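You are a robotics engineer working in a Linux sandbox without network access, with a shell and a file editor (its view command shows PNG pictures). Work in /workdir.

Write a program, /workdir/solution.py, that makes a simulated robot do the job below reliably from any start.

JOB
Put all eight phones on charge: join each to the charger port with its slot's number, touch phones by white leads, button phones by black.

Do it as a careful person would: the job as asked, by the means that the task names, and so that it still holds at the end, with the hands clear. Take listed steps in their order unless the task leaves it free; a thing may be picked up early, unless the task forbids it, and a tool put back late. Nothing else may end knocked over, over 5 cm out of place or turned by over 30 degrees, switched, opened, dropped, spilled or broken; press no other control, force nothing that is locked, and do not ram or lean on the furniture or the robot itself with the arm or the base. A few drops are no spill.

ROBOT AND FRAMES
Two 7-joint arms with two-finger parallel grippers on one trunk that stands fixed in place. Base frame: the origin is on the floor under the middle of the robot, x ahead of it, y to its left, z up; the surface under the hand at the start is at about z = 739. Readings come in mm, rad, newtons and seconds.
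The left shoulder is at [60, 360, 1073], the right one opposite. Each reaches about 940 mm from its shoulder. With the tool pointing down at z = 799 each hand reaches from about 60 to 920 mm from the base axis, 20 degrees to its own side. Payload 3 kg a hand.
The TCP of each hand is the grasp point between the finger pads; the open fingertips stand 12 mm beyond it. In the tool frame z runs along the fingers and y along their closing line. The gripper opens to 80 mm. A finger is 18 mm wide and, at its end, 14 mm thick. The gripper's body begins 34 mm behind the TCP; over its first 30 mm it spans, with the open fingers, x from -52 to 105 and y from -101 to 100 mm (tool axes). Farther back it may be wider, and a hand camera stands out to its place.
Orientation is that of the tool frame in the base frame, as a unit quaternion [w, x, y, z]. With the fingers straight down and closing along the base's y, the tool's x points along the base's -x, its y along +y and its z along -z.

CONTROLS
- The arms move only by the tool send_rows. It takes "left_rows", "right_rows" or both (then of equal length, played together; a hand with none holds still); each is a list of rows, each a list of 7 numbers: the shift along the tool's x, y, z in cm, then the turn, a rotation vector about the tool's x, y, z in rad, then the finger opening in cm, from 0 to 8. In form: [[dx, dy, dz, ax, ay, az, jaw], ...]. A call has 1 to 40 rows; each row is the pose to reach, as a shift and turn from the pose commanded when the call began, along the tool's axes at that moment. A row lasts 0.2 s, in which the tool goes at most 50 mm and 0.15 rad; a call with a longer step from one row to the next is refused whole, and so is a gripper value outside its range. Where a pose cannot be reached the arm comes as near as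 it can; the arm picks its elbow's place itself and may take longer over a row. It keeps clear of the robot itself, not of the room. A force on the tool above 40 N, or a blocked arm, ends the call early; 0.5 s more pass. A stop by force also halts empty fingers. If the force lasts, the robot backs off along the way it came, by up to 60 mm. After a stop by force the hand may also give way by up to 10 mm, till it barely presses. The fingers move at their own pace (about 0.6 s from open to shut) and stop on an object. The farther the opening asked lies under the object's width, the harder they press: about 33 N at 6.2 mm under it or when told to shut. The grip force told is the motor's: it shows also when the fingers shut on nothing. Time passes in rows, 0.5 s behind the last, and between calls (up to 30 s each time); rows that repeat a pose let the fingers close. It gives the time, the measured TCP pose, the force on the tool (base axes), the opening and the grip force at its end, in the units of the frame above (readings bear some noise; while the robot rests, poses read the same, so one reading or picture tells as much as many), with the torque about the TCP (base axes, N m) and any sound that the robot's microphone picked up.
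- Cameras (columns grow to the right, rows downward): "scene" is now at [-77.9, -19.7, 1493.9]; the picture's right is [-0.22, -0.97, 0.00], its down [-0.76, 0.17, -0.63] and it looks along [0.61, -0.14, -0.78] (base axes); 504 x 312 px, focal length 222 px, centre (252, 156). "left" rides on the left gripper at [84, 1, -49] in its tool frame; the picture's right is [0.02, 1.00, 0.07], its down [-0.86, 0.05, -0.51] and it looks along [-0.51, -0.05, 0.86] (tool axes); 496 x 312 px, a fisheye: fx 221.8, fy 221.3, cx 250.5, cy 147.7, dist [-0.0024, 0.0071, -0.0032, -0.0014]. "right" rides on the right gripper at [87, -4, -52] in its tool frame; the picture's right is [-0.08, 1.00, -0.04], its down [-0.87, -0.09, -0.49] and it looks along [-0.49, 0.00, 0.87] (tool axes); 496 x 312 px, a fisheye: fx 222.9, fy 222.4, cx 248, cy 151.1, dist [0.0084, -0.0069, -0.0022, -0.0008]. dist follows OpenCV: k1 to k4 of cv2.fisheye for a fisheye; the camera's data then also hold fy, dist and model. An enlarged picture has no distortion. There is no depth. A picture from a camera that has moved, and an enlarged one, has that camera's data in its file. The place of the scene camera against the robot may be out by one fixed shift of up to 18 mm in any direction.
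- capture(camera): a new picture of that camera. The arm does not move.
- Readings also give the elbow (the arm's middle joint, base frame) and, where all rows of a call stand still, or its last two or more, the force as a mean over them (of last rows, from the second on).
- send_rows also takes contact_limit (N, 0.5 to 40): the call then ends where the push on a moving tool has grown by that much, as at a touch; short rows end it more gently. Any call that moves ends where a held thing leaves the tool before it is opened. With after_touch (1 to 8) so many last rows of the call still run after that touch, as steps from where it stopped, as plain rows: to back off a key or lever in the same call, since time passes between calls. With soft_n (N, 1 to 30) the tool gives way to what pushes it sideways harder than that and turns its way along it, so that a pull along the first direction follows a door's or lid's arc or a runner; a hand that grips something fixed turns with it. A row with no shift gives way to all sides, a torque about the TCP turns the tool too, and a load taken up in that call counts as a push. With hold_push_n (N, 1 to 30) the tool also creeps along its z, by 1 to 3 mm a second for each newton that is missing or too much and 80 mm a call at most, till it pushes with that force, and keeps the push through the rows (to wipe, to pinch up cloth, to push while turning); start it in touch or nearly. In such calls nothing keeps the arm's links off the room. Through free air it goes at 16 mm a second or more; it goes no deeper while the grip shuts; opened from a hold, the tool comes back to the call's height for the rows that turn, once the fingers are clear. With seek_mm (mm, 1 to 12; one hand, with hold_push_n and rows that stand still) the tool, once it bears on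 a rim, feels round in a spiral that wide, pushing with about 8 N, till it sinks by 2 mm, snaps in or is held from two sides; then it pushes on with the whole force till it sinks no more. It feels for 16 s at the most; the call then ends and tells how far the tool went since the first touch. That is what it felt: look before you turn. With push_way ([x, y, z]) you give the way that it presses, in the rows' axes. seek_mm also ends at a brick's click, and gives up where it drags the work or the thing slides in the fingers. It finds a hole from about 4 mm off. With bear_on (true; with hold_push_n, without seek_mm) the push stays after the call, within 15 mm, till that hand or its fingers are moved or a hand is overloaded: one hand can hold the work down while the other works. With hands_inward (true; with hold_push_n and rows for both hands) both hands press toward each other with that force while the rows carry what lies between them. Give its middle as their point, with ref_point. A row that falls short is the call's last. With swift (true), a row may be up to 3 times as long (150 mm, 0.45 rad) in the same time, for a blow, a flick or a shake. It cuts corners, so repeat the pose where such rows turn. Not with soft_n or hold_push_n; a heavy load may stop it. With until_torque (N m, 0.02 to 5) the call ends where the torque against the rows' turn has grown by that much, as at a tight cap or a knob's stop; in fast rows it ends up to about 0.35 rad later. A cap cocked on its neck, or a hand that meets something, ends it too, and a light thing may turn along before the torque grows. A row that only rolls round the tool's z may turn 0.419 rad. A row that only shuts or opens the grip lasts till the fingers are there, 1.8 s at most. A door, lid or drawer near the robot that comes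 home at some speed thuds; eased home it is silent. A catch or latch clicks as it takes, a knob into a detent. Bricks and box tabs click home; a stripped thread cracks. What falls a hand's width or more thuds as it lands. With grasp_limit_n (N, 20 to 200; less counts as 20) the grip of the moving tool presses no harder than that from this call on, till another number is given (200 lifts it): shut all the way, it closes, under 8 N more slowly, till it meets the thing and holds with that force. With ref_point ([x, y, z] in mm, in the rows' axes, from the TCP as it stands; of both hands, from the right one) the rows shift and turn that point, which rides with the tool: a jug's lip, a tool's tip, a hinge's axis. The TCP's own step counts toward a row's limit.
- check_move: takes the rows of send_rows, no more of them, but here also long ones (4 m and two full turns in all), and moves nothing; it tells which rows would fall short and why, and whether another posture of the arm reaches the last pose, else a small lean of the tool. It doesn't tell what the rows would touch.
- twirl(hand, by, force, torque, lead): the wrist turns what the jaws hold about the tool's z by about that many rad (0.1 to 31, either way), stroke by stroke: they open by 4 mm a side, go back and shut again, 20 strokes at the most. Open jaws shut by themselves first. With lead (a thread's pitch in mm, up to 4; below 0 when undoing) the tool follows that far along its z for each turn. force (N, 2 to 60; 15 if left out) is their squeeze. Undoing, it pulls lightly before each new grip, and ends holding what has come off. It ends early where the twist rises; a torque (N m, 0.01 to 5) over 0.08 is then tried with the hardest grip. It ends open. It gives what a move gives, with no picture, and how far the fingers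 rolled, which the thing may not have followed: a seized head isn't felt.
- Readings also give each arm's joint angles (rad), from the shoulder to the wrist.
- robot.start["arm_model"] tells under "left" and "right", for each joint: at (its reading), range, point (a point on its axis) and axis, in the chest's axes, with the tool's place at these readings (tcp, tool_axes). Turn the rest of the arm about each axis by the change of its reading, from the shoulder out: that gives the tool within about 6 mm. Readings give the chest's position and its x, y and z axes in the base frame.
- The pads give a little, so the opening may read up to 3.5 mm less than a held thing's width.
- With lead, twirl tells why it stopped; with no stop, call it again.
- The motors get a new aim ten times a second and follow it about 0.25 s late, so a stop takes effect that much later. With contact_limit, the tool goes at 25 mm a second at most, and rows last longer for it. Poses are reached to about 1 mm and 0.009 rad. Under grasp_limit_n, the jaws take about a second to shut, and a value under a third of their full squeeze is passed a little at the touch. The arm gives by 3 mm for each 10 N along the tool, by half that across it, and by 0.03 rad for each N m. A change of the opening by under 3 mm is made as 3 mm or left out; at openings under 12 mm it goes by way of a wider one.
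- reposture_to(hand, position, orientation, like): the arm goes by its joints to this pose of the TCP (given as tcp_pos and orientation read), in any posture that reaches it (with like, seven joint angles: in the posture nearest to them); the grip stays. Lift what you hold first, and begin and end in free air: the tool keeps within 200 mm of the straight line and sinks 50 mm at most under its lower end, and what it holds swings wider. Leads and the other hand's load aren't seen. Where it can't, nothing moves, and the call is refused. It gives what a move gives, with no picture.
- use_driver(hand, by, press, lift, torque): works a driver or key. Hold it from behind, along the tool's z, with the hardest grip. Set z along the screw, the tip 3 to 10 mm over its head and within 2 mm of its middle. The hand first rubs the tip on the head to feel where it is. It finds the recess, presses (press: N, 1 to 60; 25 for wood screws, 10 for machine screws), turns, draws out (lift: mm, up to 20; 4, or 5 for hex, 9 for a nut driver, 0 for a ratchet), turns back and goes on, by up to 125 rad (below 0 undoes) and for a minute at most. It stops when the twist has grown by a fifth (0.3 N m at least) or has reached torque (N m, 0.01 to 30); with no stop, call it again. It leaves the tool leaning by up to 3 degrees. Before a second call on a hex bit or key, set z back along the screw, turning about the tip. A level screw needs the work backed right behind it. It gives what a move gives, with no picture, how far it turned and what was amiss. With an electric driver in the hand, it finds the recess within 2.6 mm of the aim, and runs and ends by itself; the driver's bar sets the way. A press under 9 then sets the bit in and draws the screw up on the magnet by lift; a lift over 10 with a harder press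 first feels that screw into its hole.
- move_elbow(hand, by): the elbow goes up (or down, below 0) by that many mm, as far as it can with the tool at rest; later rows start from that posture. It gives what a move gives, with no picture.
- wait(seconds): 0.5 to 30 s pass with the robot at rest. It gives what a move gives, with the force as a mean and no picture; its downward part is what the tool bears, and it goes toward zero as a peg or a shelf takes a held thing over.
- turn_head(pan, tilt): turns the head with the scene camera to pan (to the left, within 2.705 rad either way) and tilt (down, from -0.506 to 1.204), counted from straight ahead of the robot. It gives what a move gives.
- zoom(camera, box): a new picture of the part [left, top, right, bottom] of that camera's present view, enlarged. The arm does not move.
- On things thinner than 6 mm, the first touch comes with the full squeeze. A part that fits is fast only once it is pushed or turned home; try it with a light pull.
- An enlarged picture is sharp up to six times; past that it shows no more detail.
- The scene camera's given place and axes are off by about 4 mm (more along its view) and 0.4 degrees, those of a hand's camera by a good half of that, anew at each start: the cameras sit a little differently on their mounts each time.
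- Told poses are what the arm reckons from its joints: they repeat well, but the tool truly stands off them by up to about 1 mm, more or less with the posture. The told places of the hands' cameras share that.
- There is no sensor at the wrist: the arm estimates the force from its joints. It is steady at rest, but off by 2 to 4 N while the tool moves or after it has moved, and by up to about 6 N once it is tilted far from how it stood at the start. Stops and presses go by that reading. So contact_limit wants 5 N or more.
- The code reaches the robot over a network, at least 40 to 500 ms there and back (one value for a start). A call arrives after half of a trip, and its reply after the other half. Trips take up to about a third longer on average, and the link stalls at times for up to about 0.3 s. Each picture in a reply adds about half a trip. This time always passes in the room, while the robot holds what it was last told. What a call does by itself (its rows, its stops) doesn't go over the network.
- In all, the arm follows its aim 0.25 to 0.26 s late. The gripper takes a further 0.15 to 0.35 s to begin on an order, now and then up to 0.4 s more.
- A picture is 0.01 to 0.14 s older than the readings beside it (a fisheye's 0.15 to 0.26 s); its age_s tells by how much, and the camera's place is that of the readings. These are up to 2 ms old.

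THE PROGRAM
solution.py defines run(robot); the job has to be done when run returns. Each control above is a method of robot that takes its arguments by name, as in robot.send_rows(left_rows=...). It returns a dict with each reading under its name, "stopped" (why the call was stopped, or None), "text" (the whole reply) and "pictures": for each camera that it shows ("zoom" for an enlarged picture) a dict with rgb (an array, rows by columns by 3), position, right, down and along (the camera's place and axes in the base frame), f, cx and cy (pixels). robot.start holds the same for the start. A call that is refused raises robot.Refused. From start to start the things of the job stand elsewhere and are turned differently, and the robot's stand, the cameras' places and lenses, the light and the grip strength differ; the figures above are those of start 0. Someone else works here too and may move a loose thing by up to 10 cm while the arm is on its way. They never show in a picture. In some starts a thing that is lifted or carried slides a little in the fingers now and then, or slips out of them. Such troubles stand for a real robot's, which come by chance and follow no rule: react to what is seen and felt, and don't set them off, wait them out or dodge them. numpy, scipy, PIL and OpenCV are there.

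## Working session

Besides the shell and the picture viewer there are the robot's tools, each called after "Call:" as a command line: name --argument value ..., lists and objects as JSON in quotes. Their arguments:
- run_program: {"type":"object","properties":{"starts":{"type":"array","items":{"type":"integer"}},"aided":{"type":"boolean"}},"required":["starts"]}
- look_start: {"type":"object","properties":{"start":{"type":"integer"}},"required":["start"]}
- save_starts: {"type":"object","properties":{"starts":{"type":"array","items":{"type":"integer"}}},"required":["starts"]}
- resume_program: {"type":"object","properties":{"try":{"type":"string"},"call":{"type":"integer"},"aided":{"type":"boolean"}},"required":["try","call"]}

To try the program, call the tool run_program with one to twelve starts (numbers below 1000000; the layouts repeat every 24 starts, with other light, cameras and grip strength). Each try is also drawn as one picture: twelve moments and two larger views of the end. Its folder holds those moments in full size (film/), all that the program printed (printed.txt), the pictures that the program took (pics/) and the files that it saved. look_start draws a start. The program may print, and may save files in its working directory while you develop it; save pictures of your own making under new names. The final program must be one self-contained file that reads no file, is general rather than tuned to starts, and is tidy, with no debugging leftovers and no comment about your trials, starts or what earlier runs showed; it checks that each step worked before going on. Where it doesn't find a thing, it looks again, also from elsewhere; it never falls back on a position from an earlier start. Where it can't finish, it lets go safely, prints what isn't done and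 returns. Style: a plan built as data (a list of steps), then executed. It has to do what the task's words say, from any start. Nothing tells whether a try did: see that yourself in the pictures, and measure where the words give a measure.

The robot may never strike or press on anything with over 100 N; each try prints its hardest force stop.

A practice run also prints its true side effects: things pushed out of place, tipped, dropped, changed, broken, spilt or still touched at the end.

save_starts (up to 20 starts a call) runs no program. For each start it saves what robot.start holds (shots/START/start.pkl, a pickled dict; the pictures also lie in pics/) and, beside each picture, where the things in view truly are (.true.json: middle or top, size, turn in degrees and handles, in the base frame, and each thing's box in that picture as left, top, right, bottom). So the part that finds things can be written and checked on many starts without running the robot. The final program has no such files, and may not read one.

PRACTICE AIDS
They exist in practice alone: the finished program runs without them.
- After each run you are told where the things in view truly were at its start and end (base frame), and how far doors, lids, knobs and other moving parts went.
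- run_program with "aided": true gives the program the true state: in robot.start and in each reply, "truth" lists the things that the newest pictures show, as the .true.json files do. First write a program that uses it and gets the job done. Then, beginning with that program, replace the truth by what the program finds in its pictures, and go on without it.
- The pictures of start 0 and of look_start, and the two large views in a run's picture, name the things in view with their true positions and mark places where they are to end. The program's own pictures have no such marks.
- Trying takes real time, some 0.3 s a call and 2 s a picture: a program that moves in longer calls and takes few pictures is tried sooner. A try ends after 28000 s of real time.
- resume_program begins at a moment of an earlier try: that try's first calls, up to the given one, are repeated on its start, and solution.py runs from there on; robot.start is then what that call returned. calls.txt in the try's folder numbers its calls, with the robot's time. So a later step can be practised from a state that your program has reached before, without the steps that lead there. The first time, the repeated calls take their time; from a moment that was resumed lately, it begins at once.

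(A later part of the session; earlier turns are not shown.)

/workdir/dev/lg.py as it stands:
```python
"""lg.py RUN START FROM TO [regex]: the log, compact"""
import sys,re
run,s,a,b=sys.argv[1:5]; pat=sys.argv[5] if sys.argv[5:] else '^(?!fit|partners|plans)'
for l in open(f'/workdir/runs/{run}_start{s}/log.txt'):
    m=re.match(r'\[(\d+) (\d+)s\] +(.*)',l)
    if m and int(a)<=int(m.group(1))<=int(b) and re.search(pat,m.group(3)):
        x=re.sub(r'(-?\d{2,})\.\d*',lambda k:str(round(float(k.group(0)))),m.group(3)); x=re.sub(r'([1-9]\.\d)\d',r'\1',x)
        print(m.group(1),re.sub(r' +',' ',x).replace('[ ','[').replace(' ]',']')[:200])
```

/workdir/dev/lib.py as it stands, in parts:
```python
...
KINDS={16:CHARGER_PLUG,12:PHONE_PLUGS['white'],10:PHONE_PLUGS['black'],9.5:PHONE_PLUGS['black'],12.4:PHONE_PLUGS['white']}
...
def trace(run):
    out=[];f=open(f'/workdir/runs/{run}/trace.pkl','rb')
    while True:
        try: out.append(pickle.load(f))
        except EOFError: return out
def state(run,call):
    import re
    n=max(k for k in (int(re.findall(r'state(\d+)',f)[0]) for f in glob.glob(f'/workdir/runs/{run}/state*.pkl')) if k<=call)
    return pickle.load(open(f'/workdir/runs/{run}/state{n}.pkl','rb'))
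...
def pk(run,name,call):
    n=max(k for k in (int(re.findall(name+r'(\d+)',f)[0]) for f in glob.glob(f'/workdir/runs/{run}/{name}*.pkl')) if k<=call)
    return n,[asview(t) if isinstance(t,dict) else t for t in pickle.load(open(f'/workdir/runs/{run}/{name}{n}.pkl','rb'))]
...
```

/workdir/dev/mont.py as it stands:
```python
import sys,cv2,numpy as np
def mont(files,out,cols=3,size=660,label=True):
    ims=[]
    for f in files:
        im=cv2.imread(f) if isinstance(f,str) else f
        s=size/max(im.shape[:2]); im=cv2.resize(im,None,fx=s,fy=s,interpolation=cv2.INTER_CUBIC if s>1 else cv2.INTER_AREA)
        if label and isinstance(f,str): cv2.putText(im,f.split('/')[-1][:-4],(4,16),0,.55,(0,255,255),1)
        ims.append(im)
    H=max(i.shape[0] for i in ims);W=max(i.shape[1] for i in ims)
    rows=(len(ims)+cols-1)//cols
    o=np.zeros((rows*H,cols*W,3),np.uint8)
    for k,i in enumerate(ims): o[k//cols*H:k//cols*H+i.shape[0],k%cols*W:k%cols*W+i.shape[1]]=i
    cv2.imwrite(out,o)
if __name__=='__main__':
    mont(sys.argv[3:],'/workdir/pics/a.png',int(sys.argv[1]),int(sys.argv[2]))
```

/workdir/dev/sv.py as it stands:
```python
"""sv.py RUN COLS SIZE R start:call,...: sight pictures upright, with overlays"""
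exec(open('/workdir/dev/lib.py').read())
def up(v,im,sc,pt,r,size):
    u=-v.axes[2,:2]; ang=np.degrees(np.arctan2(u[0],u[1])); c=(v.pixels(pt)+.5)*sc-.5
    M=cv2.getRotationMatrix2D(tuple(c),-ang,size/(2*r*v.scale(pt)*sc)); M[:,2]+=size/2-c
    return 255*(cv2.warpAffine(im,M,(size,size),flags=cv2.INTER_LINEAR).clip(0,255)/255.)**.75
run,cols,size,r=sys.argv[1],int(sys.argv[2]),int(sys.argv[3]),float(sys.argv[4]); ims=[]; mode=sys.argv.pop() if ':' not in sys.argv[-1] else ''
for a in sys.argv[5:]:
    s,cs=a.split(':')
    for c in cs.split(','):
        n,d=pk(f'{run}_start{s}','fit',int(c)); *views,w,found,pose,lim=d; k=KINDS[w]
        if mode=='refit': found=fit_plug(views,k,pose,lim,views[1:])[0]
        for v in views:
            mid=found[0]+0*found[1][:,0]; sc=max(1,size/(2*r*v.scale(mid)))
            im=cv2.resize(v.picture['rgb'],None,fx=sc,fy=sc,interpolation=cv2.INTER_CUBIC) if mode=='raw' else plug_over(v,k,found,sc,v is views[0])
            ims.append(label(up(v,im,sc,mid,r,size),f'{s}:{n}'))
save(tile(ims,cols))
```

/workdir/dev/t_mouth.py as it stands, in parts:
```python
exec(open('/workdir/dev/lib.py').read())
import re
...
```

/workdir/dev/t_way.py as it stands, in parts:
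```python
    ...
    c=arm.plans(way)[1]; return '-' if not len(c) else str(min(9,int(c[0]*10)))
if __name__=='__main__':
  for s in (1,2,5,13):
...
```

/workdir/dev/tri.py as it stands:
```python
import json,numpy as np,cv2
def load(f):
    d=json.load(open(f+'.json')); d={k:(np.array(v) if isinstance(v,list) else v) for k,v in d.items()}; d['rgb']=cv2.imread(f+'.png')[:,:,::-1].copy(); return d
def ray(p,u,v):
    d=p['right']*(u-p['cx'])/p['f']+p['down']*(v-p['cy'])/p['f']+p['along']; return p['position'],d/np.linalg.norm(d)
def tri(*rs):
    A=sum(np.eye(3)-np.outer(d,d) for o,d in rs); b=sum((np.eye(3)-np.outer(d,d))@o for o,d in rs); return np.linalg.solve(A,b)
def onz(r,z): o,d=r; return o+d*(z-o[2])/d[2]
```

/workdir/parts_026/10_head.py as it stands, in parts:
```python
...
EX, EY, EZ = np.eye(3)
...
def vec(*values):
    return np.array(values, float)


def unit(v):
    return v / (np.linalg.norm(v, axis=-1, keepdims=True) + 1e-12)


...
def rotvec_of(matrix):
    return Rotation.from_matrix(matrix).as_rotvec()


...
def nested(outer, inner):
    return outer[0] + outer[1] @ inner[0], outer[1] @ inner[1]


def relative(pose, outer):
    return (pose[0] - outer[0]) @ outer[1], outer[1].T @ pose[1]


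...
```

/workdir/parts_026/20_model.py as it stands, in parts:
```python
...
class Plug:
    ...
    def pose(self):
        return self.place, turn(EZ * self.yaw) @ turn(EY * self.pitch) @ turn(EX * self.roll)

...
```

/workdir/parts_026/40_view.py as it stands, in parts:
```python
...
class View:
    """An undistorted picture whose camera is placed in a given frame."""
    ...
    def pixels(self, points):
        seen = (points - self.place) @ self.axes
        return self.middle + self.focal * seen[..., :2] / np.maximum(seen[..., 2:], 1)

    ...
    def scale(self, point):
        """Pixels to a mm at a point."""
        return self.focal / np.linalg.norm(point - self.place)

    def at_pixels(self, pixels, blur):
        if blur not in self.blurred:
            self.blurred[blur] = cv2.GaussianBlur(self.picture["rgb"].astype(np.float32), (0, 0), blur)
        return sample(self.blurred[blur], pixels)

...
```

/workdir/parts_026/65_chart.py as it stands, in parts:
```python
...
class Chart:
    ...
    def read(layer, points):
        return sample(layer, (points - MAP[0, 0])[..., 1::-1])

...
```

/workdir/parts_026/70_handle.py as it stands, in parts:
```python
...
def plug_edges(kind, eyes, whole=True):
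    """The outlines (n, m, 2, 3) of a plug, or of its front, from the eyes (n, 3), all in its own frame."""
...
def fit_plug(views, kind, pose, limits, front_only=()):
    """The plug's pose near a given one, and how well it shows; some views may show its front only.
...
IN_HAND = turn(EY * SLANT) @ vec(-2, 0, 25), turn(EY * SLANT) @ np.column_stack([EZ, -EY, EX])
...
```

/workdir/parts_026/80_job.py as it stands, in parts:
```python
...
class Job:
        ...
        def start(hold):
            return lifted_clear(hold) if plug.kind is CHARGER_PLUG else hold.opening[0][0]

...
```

View /workdir/pics/a.png

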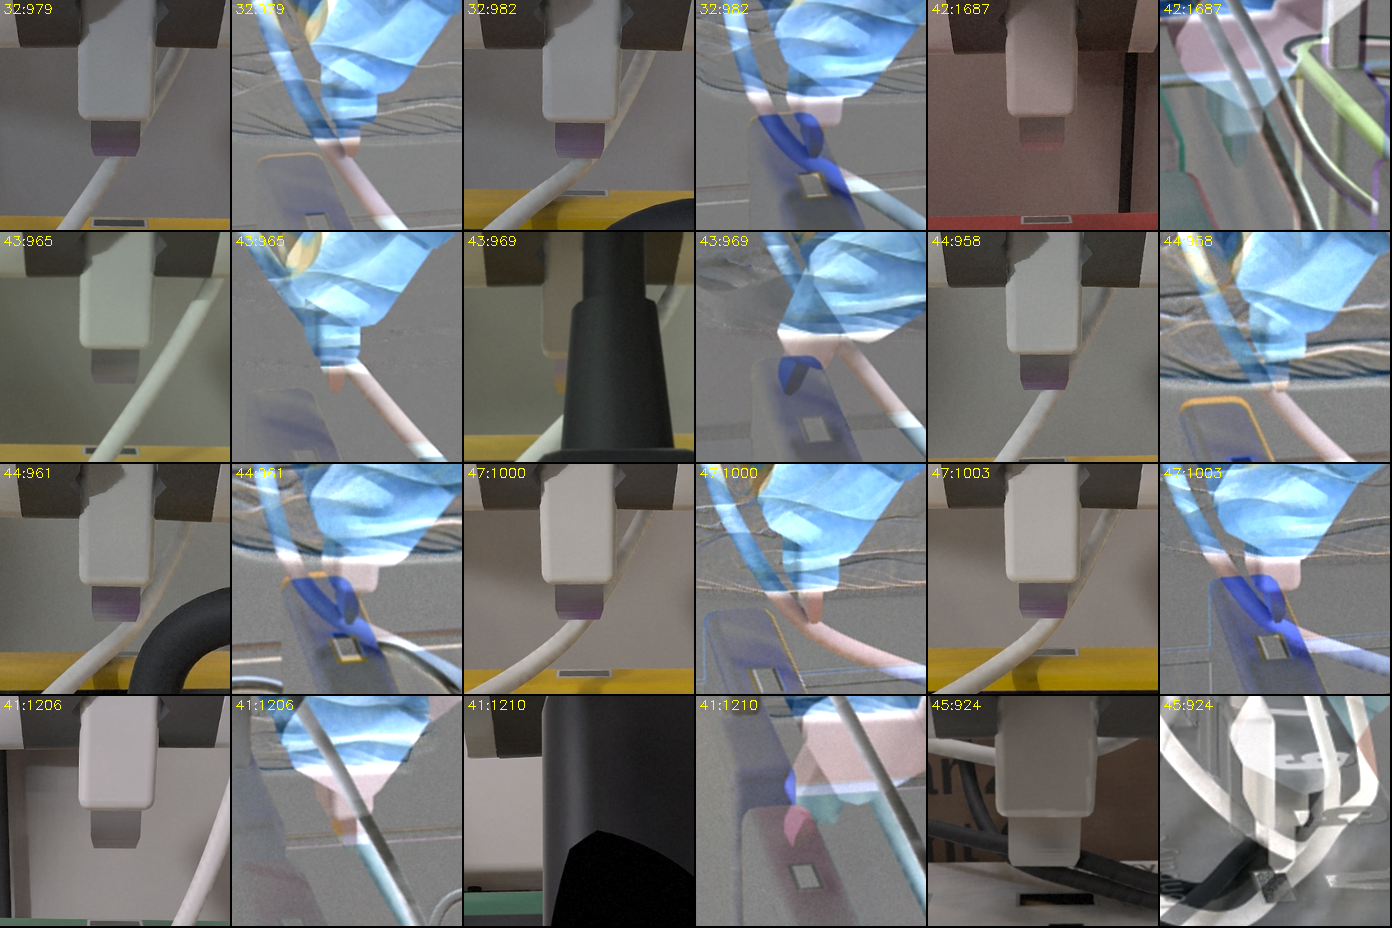

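```bash
cd /workdir && grep -n "def to_socket" -A5 parts_023/80_job.py; grep -n "def way_in" -A6 parts_023/70_handle.py; grep -n "def seat" -A26 parts_023/70_handle.py; cat > dev/fitstat.py <<'E'
import glob,re,sys,numpy as np
for f in sorted(glob.glob(f'/workdir/runs/{sys.argv[1]}_start*/log.txt')):
    s=re.findall(r'start(\d+)',f)[0]; cur=None
    for l in open(f):
        m=re.match(r'\[(\d+) \d+s\] +(.*)',l)
        if not m: continue
        c,x=m.groups()
        if x.startswith('STEP connect'): n=x.split()[-1]
        if x.startswith('watch'): cur=[]; c0=c
        if cur is None: continue
        m=re.match(r'fit (\d+) (\S+) (\S+) \[(.*?)\] \[(.*?)\]',x)
        if m: cur.append((int(m[1]),float(m[2]),float(m[3]),np.array(m[4].split(),float),np.array(m[5].split(),float)))
        if x.startswith('probe'): cur.append(float(re.search(r'\) (\S+)',x)[1]))
        if x.startswith(('SEATED','SETBACK')) and cur:
            F=[t for t in cur if isinstance(t,tuple)]; P=[t for t in cur if not isinstance(t,tuple)]
            if len(sys.argv)>2 and f'{F[0][1]:.0f}'==sys.argv[2] or len(sys.argv)==2 and (len(P)!=1 or x[2]!='A' or max(abs(t[4][1]) for t in F)>12):
                print(f'{s}:{F[0][0]} {F[0][1]:.0f}#{n}',' '.join(f'{t[2]*100:.0f}/{t[4][1]:.0f}' if isinstance(t,tuple) else f'p{t:.1f}' for t in cur[:11]),'OK' if x[2]=='A' else 'FAIL')
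            cur=None
E
python dev/fitstat.py 026
```

```text
25:def to_socket(socket, start):
26-    ending = way_in(socket, PHONE_PLUGS["white" if socket[0] > 128 else "black"])
27-    middle = vec(-20, (start[1] + socket[1]) / 2, ending[0][0][2])
28-    return Way([], [(middle, attitude(np.pi, -0.2))], ending)
29-
30-
324:def way_in(mouth, kind):
325-    """The right hand's last poses, down to the seat."""
326-    stops = [(-25, 30, 95), (-18, 3, 45), (-18, 3, 14)] if kind is CHARGER_PLUG else [(-25, 0, 60), (-5, 0, 15)]
327-    return [shifted(poised(mouth, kind, IN_HAND), stop) for stop in [*stops, -kind.pin * EZ]]
328-
329-
330-def watch(arm, mouth):
440:    def seat(self):
441-        """From in front of the mouth, bring the plug in; True if it snaps home."""
442-        arm, pin = self.arm, self.kind.pin
443-        arm.heard = ""
444-        self.sight(7)
445-        if self.kind is CHARGER_PLUG:
446-            self.poise(-HOVER, (-18, 2.5), pace=6)
447-        self.poise(-HOVER, (0, 2.5 * (self.kind is CHARGER_PLUG)), pace=6)
448-        for aside in PROBES:
449-            self.sight(2.5)
450-            if self.kind is CHARGER_PLUG:
451-                self.sweep()
452-            if self.probe(aside):
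453-                return True
454-            self.sight(5)
455-            note("  no snap, sunk", self.sunk)  # dev
456-            if self.sunk > max(pin / 2, 3.5):
457-                return self.press_home()
458-            arm.glide(arm.position + (HOVER + self.sunk) * EZ, pace=2)
459-            if self.tip[2] > arm.position[2] - finger_drop(arm.tool) - 0.6 * pin:
460-                break
461-        return False
462-
463-    def let_go(self):
464-        """Draw the fingers off the plug and straighten the hand on the way up."""
465-        arm = self.arm
466-        self.loosen()
26:1048 12#4 40/-0 40/-16 38/3 p-1.4 40/3 41/-16 39/-4 38/-37 41/-0 p0.7 OK
26:1140 16#3 35/2 32/-14 33/-4 p1.0 OK
26:1219 12#3 38/0 36/-42 40/2 p1.9 OK
26:1352 16#2 36/-0 35/-19 35/0 p2.5 OK
26:1428 12#2 35/0 35/-16 37/-6 p1.9 OK
32:361 10#7 51/-2 46/-12 50/-0 p4.6 OK
32:707 16#5 44/2 42/-25 30/-6 p-2.9 34/1 49/-9 46/2 39/-24 47/-1 p3.0 OK
32:887 16#4 33/2 33/2 40/-3 p-4.0 46/2 46/2 43/-2 43/-2 43/2 p3.3 OK
32:979 12#4 40/-4 40/-4 38/-0 p-0.6 43/-7 43/-10 39/-9 39/-9 29/-5 p-1.3 22/-12 FAIL
32:1324 12#3 38/2 37/-15 39/-0 p0.6 OK
32:1528 12#2 37/2 33/-31 35/3 p1.0 OK
38:344 10#7 51/-2 44/-18 54/-0 p4.0 OK
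38:1198 16#3 35/-4 34/-14 36/1 p2.8 OK
39:512 16#6 54/6 53/6 48/-1 p-0.1 50/7 50/-9 47/-6 47/-6 47/0 p-1.6 48/0 FAIL
39:1140 16#4 44/4 44/4 56/1 p-0.4 55/1 55/1 56/-5 57/-5 54/3 p-0.2 52/2 OK
39:1552 16#2 45/16 48/16 42/1 p2.2 OK
40:830 16#4 48/-5 48/-5 54/1 p-5.3 54/1 54/1 51/-3 51/-3 39/1 p2.1 OK
40:1037 16#3 44/-2 44/-2 43/-1 p-3.7 43/-0 43/-0 43/0 35/-9 41/0 p0.1 41/2 OK
40:1320 16#2 34/-3 37/-16 27/1 p3.0 33/-3 40/18 40/-0 36/-21 43/-0 p3.1 OK
40:1420 12#2 43/-9 42/-32 38/2 p1.9 OK
40:1550 16#1 39/1 38/-23 41/-0 p3.1 OK
40:1624 12#1 37/-2 38/-17 39/-2 p-0.2 OK
41:190 10#8 49/-2 45/-27 55/1 p4.2 OK
41:901 16#4 45/-4 46/-16 49/0 p2.0 OK
41:1114 16#3 52/-2 52/-2 55/0 p-1.9 51/1 51/1 51/-0 51/-0 54/0 p2.5 OK
41:1206 12#3 45/8 48/-28 24/-4 p1.2 26/-4 31/-28 27/-11 33/-32 FAIL
41:1535 12#3 42/1 41/-39 43/0 p-0.1 48/-6 48/-7 47/-2 47/6 45/0 p1.3 OK
41:1764 12#2 38/-1 40/-30 40/-5 p1.9 OK
42:100 16#8 46/-7 46/-7 48/0 p-0.2 49/-0 49/-0 45/-0 45/-1 47/-0 p0.3 50/0 OK
42:762 16#5 45/-2 45/-2 45/2 p1.1 46/-1 46/-1 44/1 41/-14 44/-4 p1.0 55/1 OK
42:1228 12#4 39/4 39/4 25/-0 p1.0 41/1 41/-17 39/-0 39/-0 38/-1 p1.6 OK
42:1491 12#3 38/-4 39/-39 41/1 p1.9 OK
42:1687 12#2 38/2 42/-23 FAIL
42:1784 12#2 36/2 40/-26 FAIL
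42:1851 12#2 36/-1 35/-33 38/2 p-0.6 41/2 40/-22 39/1 39/1 39/-0 p2.1 43/-9 FAIL
42:1977 12#2 36/0 42/-26 FAIL
42:2048 12#2 37/2 32/-40 35/-1 p1.8 OK
42:2314 12#1 42/-7 36/-38 39/0 p2.2 OK
43:865 16#4 44/-12 44/-8 26/0 p1.4 31/1 30/-4 41/8 41/8 40/6 p2.7 OK
43:965 12#4 36/-7 39/-25 20/1 p1.3 30/3 34/-29 35/-10 35/-11 FAIL
43:1164 12#4 40/-4 40/-4 38/-6 p-0.1 45/-9 45/-9 38/1 38/1 27/-3 p0.8 35/-9 FAIL
43:1260 12#4 42/3 43/-19 42/-1 p1.9 OK
43:1359 16#3 38/-1 38/-1 39/-1 p-0.8 43/-1 43/-1 41/0 41/40 41/-0 p3.2 OK
43:1484 12#3 33/-10 34/-18 32/2 p1.9 OK
43:1702 12#2 36/-3 32/-27 30/-1 p1.6 OK
44:958 12#4 42/-4 42/-5 39/-5 p-1.6 35/2 36/-32 37/-11 37/-11 29/-1 p2.9 29/9 FAIL
44:1171 16#4 35/-2 33/30 47/0 p0.7 48/-2 48/-2 48/0 48/0 49/-2 p3.1 OK
44:1507 16#3 37/-1 37/-1 40/-1 p-0.7 40/-3 39/-4 39/0 37/-6 39/2 p1.1 41/-1 OK
44:2397 12#2 39/-5 37/-37 36/-0 p1.7 OK
44:2527 16#1 35/4 33/4 38/-1 p-0.6 36/-0 36/-18 33/4 34/4 31/-6 p4.7 OK
45:997 12#4 40/1 41/-34 39/-1 p1.9 OK
45:1202 12#3 39/1 38/-33 39/-1 p0.6 OK
45:1406 12#2 37/1 36/-33 37/1 p1.0 OK
45:1615 12#1 34/-14 35/-15 26/2 p5.0 26/-10 34/12 43/-1 43/-1 41/-0 p1.8 OK
47:1000 12#4 45/2 45/2 44/-2 p-1.4 45/-11 48/-11 45/-5 44/14 36/-3 p1.5 34/1 FAIL
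47:1609 16#4 32/1 38/-32 FAIL
47:1774 16#4 39/-2 38/-2 51/0 p-3.0 51/2 51/0 51/-1 51/-1 53/-0 p2.5 OK
47:2014 16#3 34/-10 35/-27 29/-1 p1.4 25/-10 28/-18 32/0 32/36 24/4 p3.9 28/-11 FAIL
47:2304 12#3 35/-1 34/-1 31/-5 p-7.0 32/0 38/-26 38/0 35/14 FAIL
47:2580 16#2 34/-1 36/-17 37/1 p2.3 OK
47:2738 16#2 41/-4 41/-4 35/-6 p-1.3 38/-4 38/-4 38/-1 38/-1 31/1 p4.1 37/9 FAIL
47:3252 16#2 38/9 35/-17 39/1 p2.5 OK
47:3327 12#2 38/1 40/-34 FAIL
47:3393 12#2 41/-0 38/-2 44/-3 p-2.0 43/2 43/2 41/-2 37/-6 43/-2 p-0.3 OK
```

```bash
cd /workdir && cat > dev/t_fit2.py <<'E'
exec(open('/workdir/dev/lib.py').read())
import re
from multiprocessing import Pool
note=lambda *a:None
CASES="26:1048 26:1219 32:1324 32:707 40:1420 40:1550 41:1206 41:1535 41:1764 42:1491 42:1687 42:1784 42:1977 43:965 43:1260 44:2397 45:997 47:1609 47:3327 39:1552 45:1615 43:865 40:1320 47:2014".split()
def ef(K):
    def edge_fit(self, edges, blur):
        blur = 1.5 ** round(np.log(np.clip(blur, 1, 12)) / np.log(1.5))
        ends = self.pixels(edges)
        run = ends[..., 1:, :] - ends[..., :1, :]
        across = unit(run[..., ::-1] * (1, -1)) * blur
        along = ends[..., :1, :] + run * vec(0.125, 0.375, 0.625, 0.875)[:, None]
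        sides = [np.sqrt(self.at_pixels(along + way * across, blur)) for way in (-1, 1)]
        step = np.linalg.norm((sides[0] - sides[1]).mean(-2), axis=-1)
        return step / (step + K)
    return edge_fit
def work(a):
    s,c=a.split(':'); n,d=pk(f'026_start{s}','fit',int(c)); *views,w,found,pose,lim=d; k=KINDS[w]; out=f'{a} {w:.0f}'
    for K in map(float,sys.argv[1:]):
        View.edge_fit=ef(K); out+=' |'
        for l in (lim/(1.6,1,2,1,3.3,1),lim):
            f,sc=fit_plug(views,k,pose,l,views[1:])
            e=[v.edge_fit(plug_edges(k,((v.place-f[0])@f[1])[None],v is views[0])[0]@f[1].T+f[0],1).mean() for v in views]
            out+=f' {sc*100:.0f}({e[0]*100:.0f},{e[1]*100:.0f})/{np.degrees(rotvec_of(pose[1].T@f[1])[1]):.0f}'
    return out
with Pool(2) as p: print('\n'.join(p.map(work,CASES)))
E
time python dev/t_fit2.py 1.5 0.5 0.25
```

```text
26:1048 12 | 40(41,36)/-1 40(45,32)/-16 | 64(63,61)/-0 64(68,56)/-17 | 77(74,74)/-0 77(79,70)/-16
26:1219 12 | 38(41,31)/0 36(34,38)/-42 | 61(63,54)/-2 59(56,62)/-42 | 75(74,68)/-2 75(74,68)/-2
32:1324 12 | 38(38,34)/2 37(40,31)/-15 | 60(57,56)/2 60(61,54)/-15 | 72(68,67)/2 74(72,67)/-15
32:707 16 | 44(26,57)/2 42(40,43)/-25 | 66(55,73)/3 62(46,69)/2 | 76(65,83)/3 82(79,82)/-11
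40:1420 12 | 43(40,43)/-9 42(28,48)/-32 | 66(60,67)/-8 66(60,67)/-8 | 78(70,79)/-8 78(70,79)/-8
40:1550 16 | 39(43,30)/1 38(28,40)/-23 | 62(63,52)/1 62(63,52)/1 | 75(74,65)/1 75(75,65)/1
41:1206 12 | 45(47,37)/8 48(48,47)/-28 | 68(67,59)/8 68(62,69)/-28 | 79(76,71)/9 79(77,74)/-23
41:1535 12 | 42(47,35)/1 41(38,39)/-39 | 63(66,47)/-6 63(66,55)/0 | 76(76,62)/-6 76(76,62)/-6
41:1764 12 | 38(41,32)/-1 40(25,51)/-30 | 61(61,55)/-2 58(42,66)/-26 | 74(74,69)/-7 74(73,67)/-7
42:1491 12 | 38(41,31)/-4 39(31,39)/-39 | 61(65,55)/-3 59(46,61)/-39 | 73(76,69)/-2 73(73,65)/-10
42:1687 12 | 38(43,30)/2 42(29,45)/-23 | 61(64,54)/-3 63(46,67)/-23 | 74(75,69)/-3 73(61,76)/-27
42:1784 12 | 36(38,32)/2 40(24,53)/-26 | 58(61,46)/-9 60(59,58)/-17 | 72(73,60)/-9 73(72,72)/-18
42:1977 12 | 36(43,27)/0 42(37,41)/-26 | 58(48,61)/-8 65(55,66)/-28 | 72(69,72)/-8 77(72,78)/-27
43:965 12 | 36(35,33)/-7 39(36,41)/-25 | 59(56,57)/-7 62(59,63)/-25 | 72(67,71)/-7 75(72,75)/-25
43:1260 12 | 42(38,43)/3 43(44,39)/-19 | 65(64,63)/-5 66(66,61)/-19 | 75(75,76)/-5 78(77,74)/-19
44:2397 12 | 39(38,33)/-5 37(30,40)/-37 | 64(58,56)/-4 64(59,57)/-5 | 77(70,71)/-4 77(72,71)/-5
45:997 12 | 40(41,36)/1 41(39,40)/-34 | 63(63,56)/1 63(68,56)/-27 | 75(74,68)/1 76(79,70)/-27
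47:1609 16 | 32(27,31)/1 38(33,40)/-32 | 62(57,59)/0 58(52,60)/-32 | 75(70,71)/0 70(64,70)/-32
47:3327 12 | 38(35,34)/1 40(25,45)/-34 | 59(58,54)/1 60(56,55)/1 | 72(69,68)/1 70(57,80)/-29
39:1552 16 | 45(51,42)/16 48(54,40)/16 | 68(71,65)/15 70(72,64)/15 | 79(76,76)/16 81(81,77)/15
45:1615 12 | 34(28,32)/-14 35(21,43)/-15 | 54(43,51)/-14 56(47,53)/-30 | 74(68,67)/-2 69(59,66)/-30
43:865 16 | 44(40,43)/-12 44(38,46)/-8 | 67(63,63)/-12 67(63,63)/-12 | 79(73,77)/-8 79(76,74)/-12
40:1320 16 | 34(37,29)/-3 37(26,38)/-16 | 63(63,54)/1 57(54,51)/-10 | 76(74,68)/1 76(74,68)/1
47:2014 16 | 34(35,28)/-10 35(26,42)/-27 | 55(55,48)/-10 54(41,62)/-27 | 68(67,60)/-10 69(63,63)/-40
real	0m20.103s
user	0m38.607s
sys	0m0.527s
```

```bash
cd /workdir && python dev/sv.py 026 6 230 17 26:1219 41:1206,1764 42:1491,1687,1784,1977 43:965 47:1609,3327 45:997,1615
```

```text
(no output)
```

View /workdir/pics/a.png

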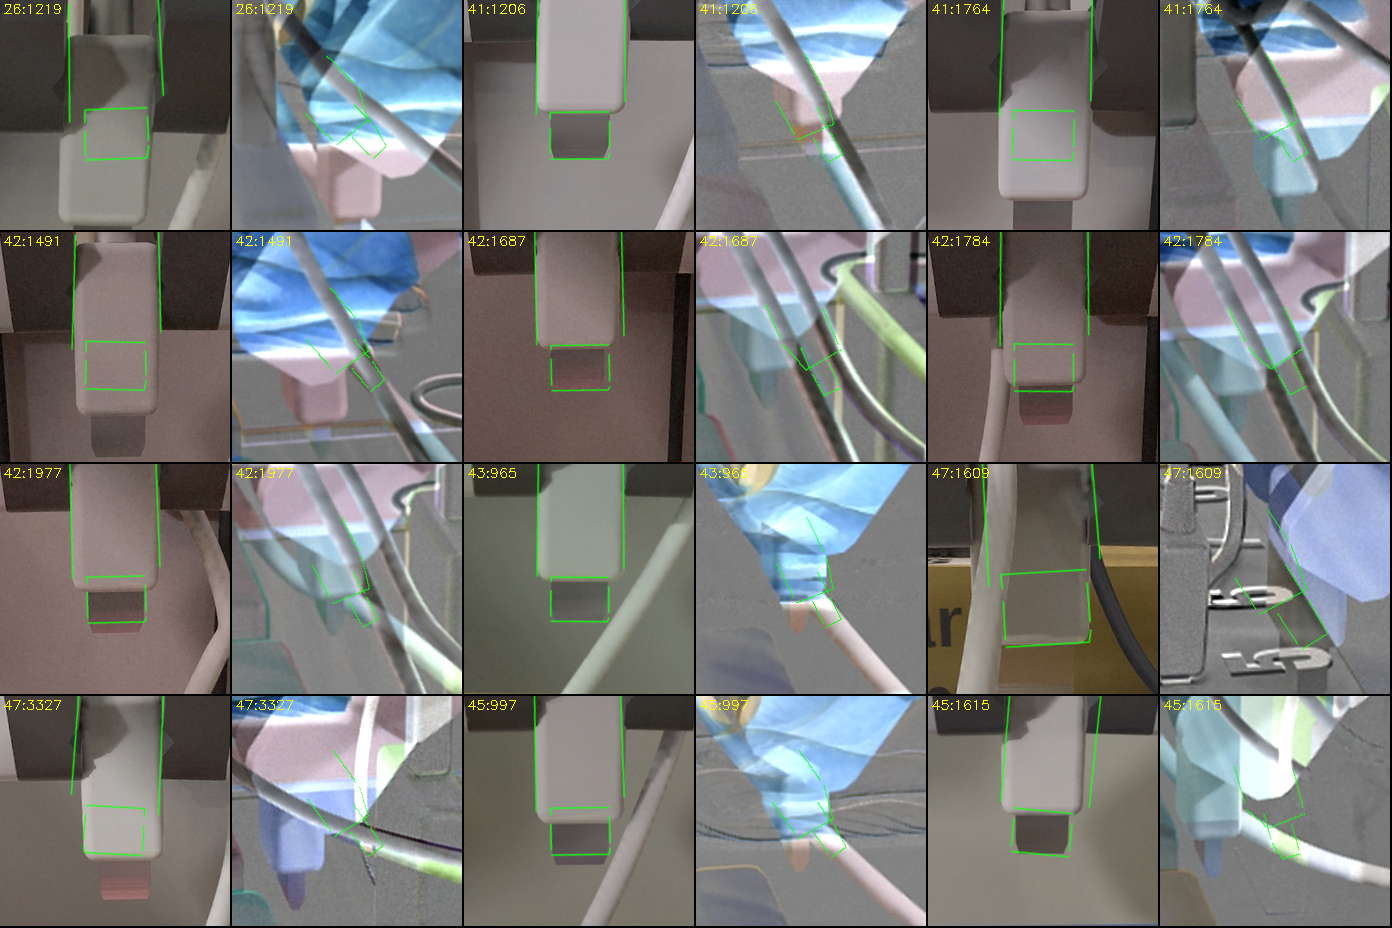

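```bash
cd /workdir && cat > dev/mkset.py <<'E'
"""labelled first and second sights of insertions that were seated by the first probe"""
exec(open('/workdir/dev/lib.py').read())
out=[]
for f in sorted(glob.glob(f'/workdir/runs/{sys.argv[1]}_start*/log.txt')):
    run=f.split('/')[-2]; cur=None; T=[t for t in trace(run) if 'right_tcp_pos' in t[3]]
    for l in open(f):
        m=re.match(r'\[(\d+) \d+s\] +(.*)',l)
        if not m: continue
        c,x=m.groups()
        if x.startswith('watch'): cur=[]; P=0
        if cur is None: continue
        m=re.match(r'fit (\d+) (\S+) (\S+)',x)
        if m and not P: cur.append(int(m[1])); sc=float(m[3])
        P+=x.startswith('probe')
        if x.startswith(('SEATED','SETBACK')) and cur:
            ok=x[2]=='A' and P==1 and sc>0.28
            o,A=state(run,cur[0])['arms']['right']['frame']
            def tool(c):
                r=[t for t in T if t[0]<c][-1][3]; return (vec(*r['right_tcp_pos'])-o)@A,A.T@Rotation.from_quat(np.roll(r['right_orientation'],-1)).as_matrix()
            held=relative(pk(run,'fit',cur[-1])[1][-3],tool(cur[-1])) if ok else None
            out.append((run,cur[0],cur[-1],tool(cur[0]),tool(cur[-1]),held)); cur=None
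pickle.dump(out,open(f'dev/set{sys.argv[1]}.pkl','wb'))
H=np.array([np.r_[relative(o[5],IN_HAND)[0]-12*relative(o[5],IN_HAND)[1][:,0]+12*EX,np.degrees(rotvec_of(relative(o[5],IN_HAND)[1]))] for o in out if o[5]])
print(len(out),len(H)); print(np.percentile(H,[0,2,10,50,90,98,100],axis=0))
E
python dev/mkset.py 026
```

```text
195 159
[[-4.52 -2.09 -6.62 -0.04 -9.11 -1.72]
 [-1.82 -1.84 -3.94 -0.03 -8.63 -1.46]
 [-1.01 -1.25 -2.99 -0.01 -6.26 -0.63]
 [ 0.19 -0.1  -0.54  0.   -1.76  0.1 ]
 [ 1.96  0.8   2.15  0.03  2.41  1.12]
 [ 3.94  1.4   3.79  0.05  5.34  1.6 ]
 [ 5.03  1.5   4.95 32.26 16.75  2.2 ]]
```

```bash
cd /workdir && cat > dev/t_fit3.py <<'E'
exec(open('/workdir/dev/lib.py').read())
from multiprocessing import Pool
note=lambda *a:None
S=pickle.load(open('dev/set026.pkl','rb'))
CFG={}
def edge_fit(self, edges, blur):
    blur = 1.5 ** round(np.log(np.clip(max(blur,CFG['b']*self.sc), 1, 12)) / np.log(1.5))
    ends = self.pixels(edges)
    run = ends[..., 1:, :] - ends[..., :1, :]
    across = unit(run[..., ::-1] * (1, -1)) * blur
    along = ends[..., :1, :] + run * vec(0.125, 0.375, 0.625, 0.875)[:, None]
    sides = [np.sqrt(self.at_pixels(along + way * across, blur)) for way in (-1, 1)]
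    d=sides[0] - sides[1]
    step = np.linalg.norm(d.mean(-2), axis=-1); K=CFG['K']
    if CFG.get('o'):
        m=sides[0]+sides[1]; L=np.linalg.norm(run[...,0,:],axis=-1)/4
        K=K+CFG['o']*np.linalg.norm(d-d.mean(-2,keepdims=True),axis=-1).mean(-1)
    if CFG.get('q') and self.diff:
        far=[np.linalg.norm(np.sqrt(self.at_pixels(along + 2*way * across, blur)).mean(-2)-10,axis=-1) for way in (-1,1)]
        K=K+CFG['q']*np.minimum(*far)
    return step**CFG['p'] / (step**CFG['p'] + K**CFG['p'])
View.edge_fit=edge_fit
def err(f,t,k): return np.linalg.norm(f[0]+k.pin*f[1][:,0]-t[0]-k.pin*t[1][:,0]),np.degrees(rotvec_of(t[1].T@f[1])[1])
def work(a):
    cfg,(run,c0,c1,t0,t1,held)=a; CFG.clear(); CFG.update(cfg)
    *views,w,found,pose,lim=pk(run,'fit',c0)[1]; k=KINDS[w]
    for v,v.diff in zip(views,(0,1)): v.sc=v.scale(pose[0])
    f,sc=fit_plug(views,k,pose,lim,views[1:])
    return (*err(f,nested(t0,held or IN_HAND),k),sc,held is not None)
if __name__=='__main__':
  S=[s for s in S if pk(s[0],'fit',s[1])[1][2]!=9.5][::int(sys.argv[1])]
  with Pool(2) as p:
    for a in sys.argv[2:]:
        cfg=eval(f'dict({a})'); R=np.array(p.map(work,[(cfg,s) for s in S])); lab=R[:,3]>0
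        gross=(R[:,0]>np.where(lab,3,6))|(abs(R[:,1])>np.where(lab,10,14))
        print(a,'n',len(R),'gross',gross[lab].sum(),gross[~lab].sum(),'fine',np.median(R[lab&~gross,0]).round(2),np.percentile(abs(R[lab&~gross,1]),[50,90]),'score',np.percentile(R[~gross,2],[2,50]),np.percentile(R[gross,2],[50,98]),flush=True)
        if gross.sum()<14: print('   ',' '.join(f'{s[0][9:]}:{s[1]}' for s,g in zip(S,gross) if g))
E
time python dev/t_fit3.py 1 K=1.5,p=1,b=0 K=.5,p=2,b=0 K=.5,p=2,b=.2 K=.4,p=2,b=.2,o=1 K=.4,p=2,b=.2,o=1,q=.3 K=.3,p=2,b=.3,o=2,q=.3
```

```text
K=1.5,p=1,b=0 n 152 gross 27 17 fine 0.64 [1.17 3.16] score [0.35 0.45] [0.37 0.47]
K=.5,p=2,b=0 n 152 gross 17 15 fine 0.6 [1.29 3.86] score [0.62 0.75] [0.67 0.8 ]
K=.5,p=2,b=.2 n 152 gross 17 16 fine 0.55 [1.25 3.79] score [0.65 0.78] [0.72 0.83]
K=.4,p=2,b=.2,o=1 n 152 gross 30 16 fine 0.65 [1.36 5.33] score [0.51 0.64] [0.55 0.67]
K=.4,p=2,b=.2,o=1,q=.3 n 152 gross 25 15 fine 0.6 [1.37 5.17] score [0.44 0.58] [0.5  0.64]
K=.3,p=2,b=.3,o=2,q=.3 n 152 gross 33 20 fine 0.61 [1.38 5.93] score [0.47 0.58] [0.53 0.64]
real	2m40.328s
user	5m2.024s
sys	0m9.697s
```

```bash
cd /workdir && python - <<'E'
s=open('dev/t_fit3.py').read()
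s=s.replace("View.edge_fit=edge_fit","""View.edge_fit=edge_fit
import inspect
src=open('parts/40_view.py').read(); src=src[src.index('def fit_outline'):src.index('def charger_pattern')].replace('0.01 * np.sum(tries ** 2, 1)','(tries**2)@CFG["W"]')
exec(src)""")
s=s.replace("    f,sc=fit_plug(views,k,pose,lim,views[1:])\n","""    CFG['W']=vec(cfg.get('w1',.05),.01,.01,.01,.01,.03)
    f1,s1=fit_plug(views[:1],k,pose,vec(11,3.5,cfg.get('z1',0),lim[3],0,.1))
    CFG['W']=vec(.01,.01,cfg['w'],.01,cfg['w'],.01)
    f,sc=fit_plug(views,k,f1,vec(cfg.get('x2',2.5),.3,12,0,.6,.01),views[1:])
    if held:
        t=nested(t0,held); e1=np.linalg.norm(views[0].pixels(f1[0])-views[0].pixels(t[0]))/views[0].sc
        if e1>1.5: print(f' own {run[9:]}:{c0} {e1:.1f}',end='',flush=True)
""")
open('dev/t_fit4.py','w').write(s)
E
time python dev/t_fit4.py 1 K=1.5,p=1,b=0,w=.15 K=.5,p=2,b=.2,w=.03 K=.5,p=2,b=.2,w=.3 K=.5,p=2,b=.2,q=.3,w=.3
```

```text
 own 32:1324 1.7 own 26:1140 2.0 own 41:687 3.4K=1.5,p=1,b=0,w=.15 n 152 gross 3 1 fine 0.58 [1.22 4.84] score [0.33 0.42] [0.35 0.51]
 own 32:1324 1.6 own 41:687 3.4    39:1552 40:673 43:1484 47:2014
K=.5,p=2,b=.2,w=.03 n 152 gross 7 5 fine 0.59 [1.28 4.29] score [0.64 0.76] [0.71 0.85]
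 own 32:1324 1.6 own 41:687 3.4    32:1324 32:1528 38:1687 40:673 41:687 41:901 42:1784 42:1977 43:965 43:1484 44:2527 47:2014
K=.5,p=2,b=.2,w=.3 n 152 gross 1 2 fine 0.6 [1.23 4.1 ] score [0.64 0.76] [0.65 0.68]
 own 32:1324 1.6 own 41:687 3.4    43:1484 44:2527 47:2014
K=.5,p=2,b=.2,q=.3,w=.3 n 152 gross 2 2 fine 0.61 [1.3  5.44] score [0.55 0.68] [0.59 0.75]
    41:687 43:1484 44:2527 47:2014
real	2m19.784s
user	4m25.175s
sys	0m9.957s
```

```bash
cd /workdir && python dev/sv.py 026 6 230 20 43:1484,1488 44:2527 47:2014 41:687,691 45:1615,1619 40:673 raw
```

```text
(no output)
```

View /workdir/pics/a.png

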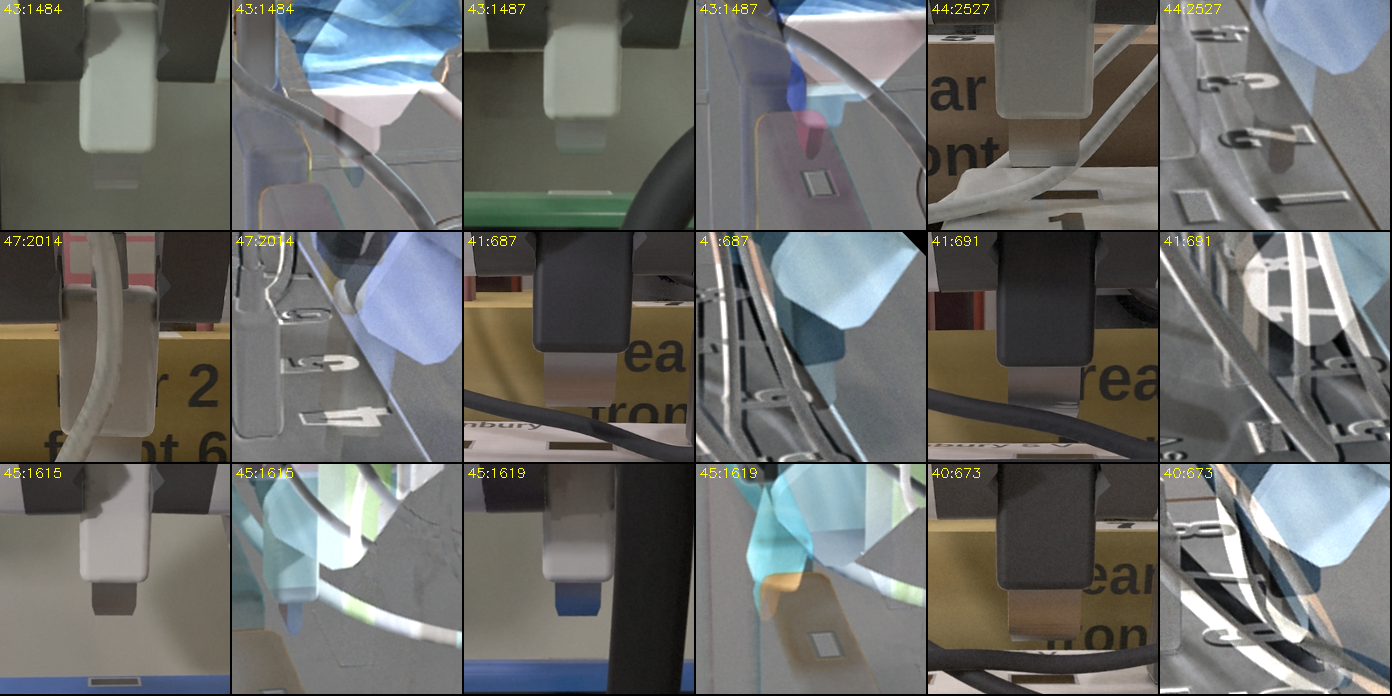

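```bash
cd /workdir && cat > dev/t_cover.py <<'E'
import glob,re,sys,numpy as np
R={}
for f in sorted(glob.glob(f'/workdir/runs/{sys.argv[1]}_start*/log.txt')):
    s=re.findall(r'start(\d+)',f)[0]; M=[]; first=False; pend=None
    for l in open(f):
        m=re.match(r'\[(\d+) \d+s\] +(.*)',l)
        if not m: continue
        c,x=m.groups()
        if x.startswith('watch'): first=True
        if x.startswith('mouth'): M.append(float(x.split()[-1]))
        if x.startswith('fit'): w=x.split()[2]
        if pend and x.startswith(('SEATED','no snap')): R.setdefault((w,x[0]=='S'),[]).append(pend); pend=None
        if x.startswith('probe') and first: first=False; pend=(round(M[-2]*100),round(M[-1]*100),round(float(re.search(r'\) (\S+)',x)[1]),1))
for k in sorted(R):
    A=np.array(R[k]); print(k,len(A),sorted(R[k]) if not k[1] else (sorted(R[k])[:9],np.percentile(A,[0,10,50,90],axis=0).T.tolist()))
E
python dev/t_cover.py 026
```

```text
('12.50', False) 13 [(21, 58, 1.3), (22, 51, 1.2), (34, 53, -1.6), (39, 57, -0.1), (42, 46, -0.6), (42, 53, -0.6), (43, 53, -1.4), (43, 58, -2.0), (44, 58, 5.0), (46, 51, -7.0), (47, 56, -1.4), (51, 59, -0.1), (52, 56, 1.0)]
('12.50', True) 37 ([(11, 59, 1.7), (35, 53, 1.6), (36, 56, -0.2), (36, 58, 1.4), (37, 58, 1.0), (39, 56, 2.2), (39, 58, 0.6), (40, 59, 1.5), (41, 58, 2.1)], [[11.0, 36.6, 46.0, 52.4], [53.0, 56.0, 59.0, 62.4], [-0.2, 0.88, 1.7, 2.04]])
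('16', False) 18 [(25, 33, -0.7), (31, 32, 0.7), (35, 53, 1.1), (35, 63, 3.0), (38, 37, -3.7), (39, 47, -0.8), (42, 53, -0.1), (45, 47, -1.9), (45, 64, -5.3), (49, 51, -0.2), (49, 54, 1.4), (53, 59, -2.9), (55, 36, -1.3), (56, 32, -0.6), (58, 59, 1.4), (61, 58, -0.4), (61, 63, -4.0), (67, 61, -3.0)]
('16', True) 79 ([(18, 46, 2.8), (27, 41, 1.8), (32, 49, 3.1), (35, 51, 2.4), (40, 49, 3.6), (42, 59, 2.0), (43, 63, 2.5), (46, 39, 2.8), (51, 70, 3.0)], [[18.0, 50.0, 63.0, 69.0], [30.0, 45.6, 58.0, 66.0], [0.4, 2.08, 2.7, 3.0]])
('9.50', True) 43 ([(55, 67, 3.9), (58, 48, 3.9), (58, 49, 3.8), (59, 46, 3.9), (59, 49, 4.2), (59, 51, 3.8), (59, 53, 4.0), (59, 55, 3.7), (60, 47, 4.0)], [[55.0, 59.0, 65.0, 71.80000000000001], [44.0, 47.0, 55.0, 64.80000000000001], [3.6, 3.72, 4.0, 4.2]])
```

```bash
cd /workdir && python dev/lg.py 026 39 505 652 "probe|no snap|ASKEW|SETB|STOP" | cut -c1-120; python dev/lg.py 026 47 2730 2940 "probe|no snap|ASKEW|SETB|STOP" | cut -c1-120;  python dev/sv.py 026 6 230 24 39:517,528,546,580,620 47:2742,2760,2800,2880 39:1145,1175 42:780 raw
```

```text
520 probe (0, 0) -0.09 [-2.7 -2.9 11] [-0.59 -2.2 0.09]
524 no snap, sunk -0.79 0.54 [1.2 -0.95 -0.54]
536 probe (0, 0) -1.5 [-0.31 2.9 15] [0.05 0.27 1.5]
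539 no snap, sunk -2.0 -2.2 [-0.32 0.09 2.2]
551 probe (0, 0) 0.83 [-2.5 -2.5 9.7] [-0.74 -1.1 -0.83]
555 no snap, sunk -0.07 0.92 [0.4 -0.87 -0.92]
567 probe (1.3, 0) 0.56 [2.7 2.4 9.6] [2.3 1.4 -0.56]
571 no snap, sunk -0.54 -0.67 [2.0 0.74 0.67]
583 probe (-1.3, 0) 0.54 [-2.9 -3.6 13] [-1.6 -1.0 -0.54]
586 no snap, sunk 0.13 0.81 [-0.14 -0.67 -0.81]
598 probe (0, 1.3) 0.05 [0.24 1.3 12] [0.72 2.4 -0.05]
602 no snap, sunk -0.66 -1.0 [0.96 1.8 1.0]
614 probe (0, -1.3) -0.38 [-1.1 5.9 11] [0.77 1.3 0.38]
618 no snap, sunk -1.2 0.40 [0.18 -1.1 -0.4]
630 probe (2.6, 0) -0.20 [1.4 3.9 14] [3.3 0.36 0.2]
633 no snap, sunk -1.1 -0.94 [2.8 -0.49 0.94]
645 probe (-2.6, 0) 0.30 [-1.9 -0.74 11] [-1.7 -1.2 -0.3]
649 no snap, sunk 0.00 1.6 [-0.38 -1.8 -1.6]
651 SETBACK the plug does not go in
2746 probe (0, 0) -1.3 [-3.9 0.83 12] [-1.6 1.6 1.3]
2750 no snap, sunk -1.8 -1.0 [1.1 1.7 1.0]
2762 probe (0, 0) 4.0 [-2.3 -0.07 4.8] [-0.24 0.04 -4.0]
2775 no snap, sunk 5.1 -1.7 [1.7 0.08 1.7]
2788 probe (0, 0) 2.9 [-2.6 1.8 4.8] [-0.39 0.77 -2.9]
2802 no snap, sunk 3.0 -3.5 [2.3 -1.6 3.5]
2814 probe (1.3, 0) 2.2 [-0.26 2.4 8.3] [1.3 0.41 -2.2]
2826 no snap, sunk 2.4 0.23 [3.0 -0.69 -0.23]
2838 probe (-1.3, 0) 3.0 [-0.36 0.62 4.6] [-0.8 0.39 -3.]
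2851 no snap, sunk 3.5 -1.8 [-5.5 0.28 1.8]
2863 probe (0, 1.3) -0.35 [-3.1 1.4 12] [-0.13 2.4 0.35]
2867 no snap, sunk -0.93 -1.1 [0.72 1.8 1.1]
2880 probe (0, -1.3) 0.01 [-2.7 1.0 12] [-0.35 -1.4 -0.01]
2884 no snap, sunk 0.01 0.70 [0.54 -2.0 -0.7]
2896 probe (2.6, 0) 1.6 [-1.4 -1.9 7.2] [2.6 0.42 -1.6]
2909 no snap, sunk 3.7 0.53 [0.93 0.52 -0.53]
2921 probe (-2.6, 0) 3.9 [-1.3 1.4 3.2] [-2.4 -0.17 -3.9]
2936 no snap, sunk 15 10 [-6.5 -1.2 -10]
2938 SETBACK the plug does not go in
```

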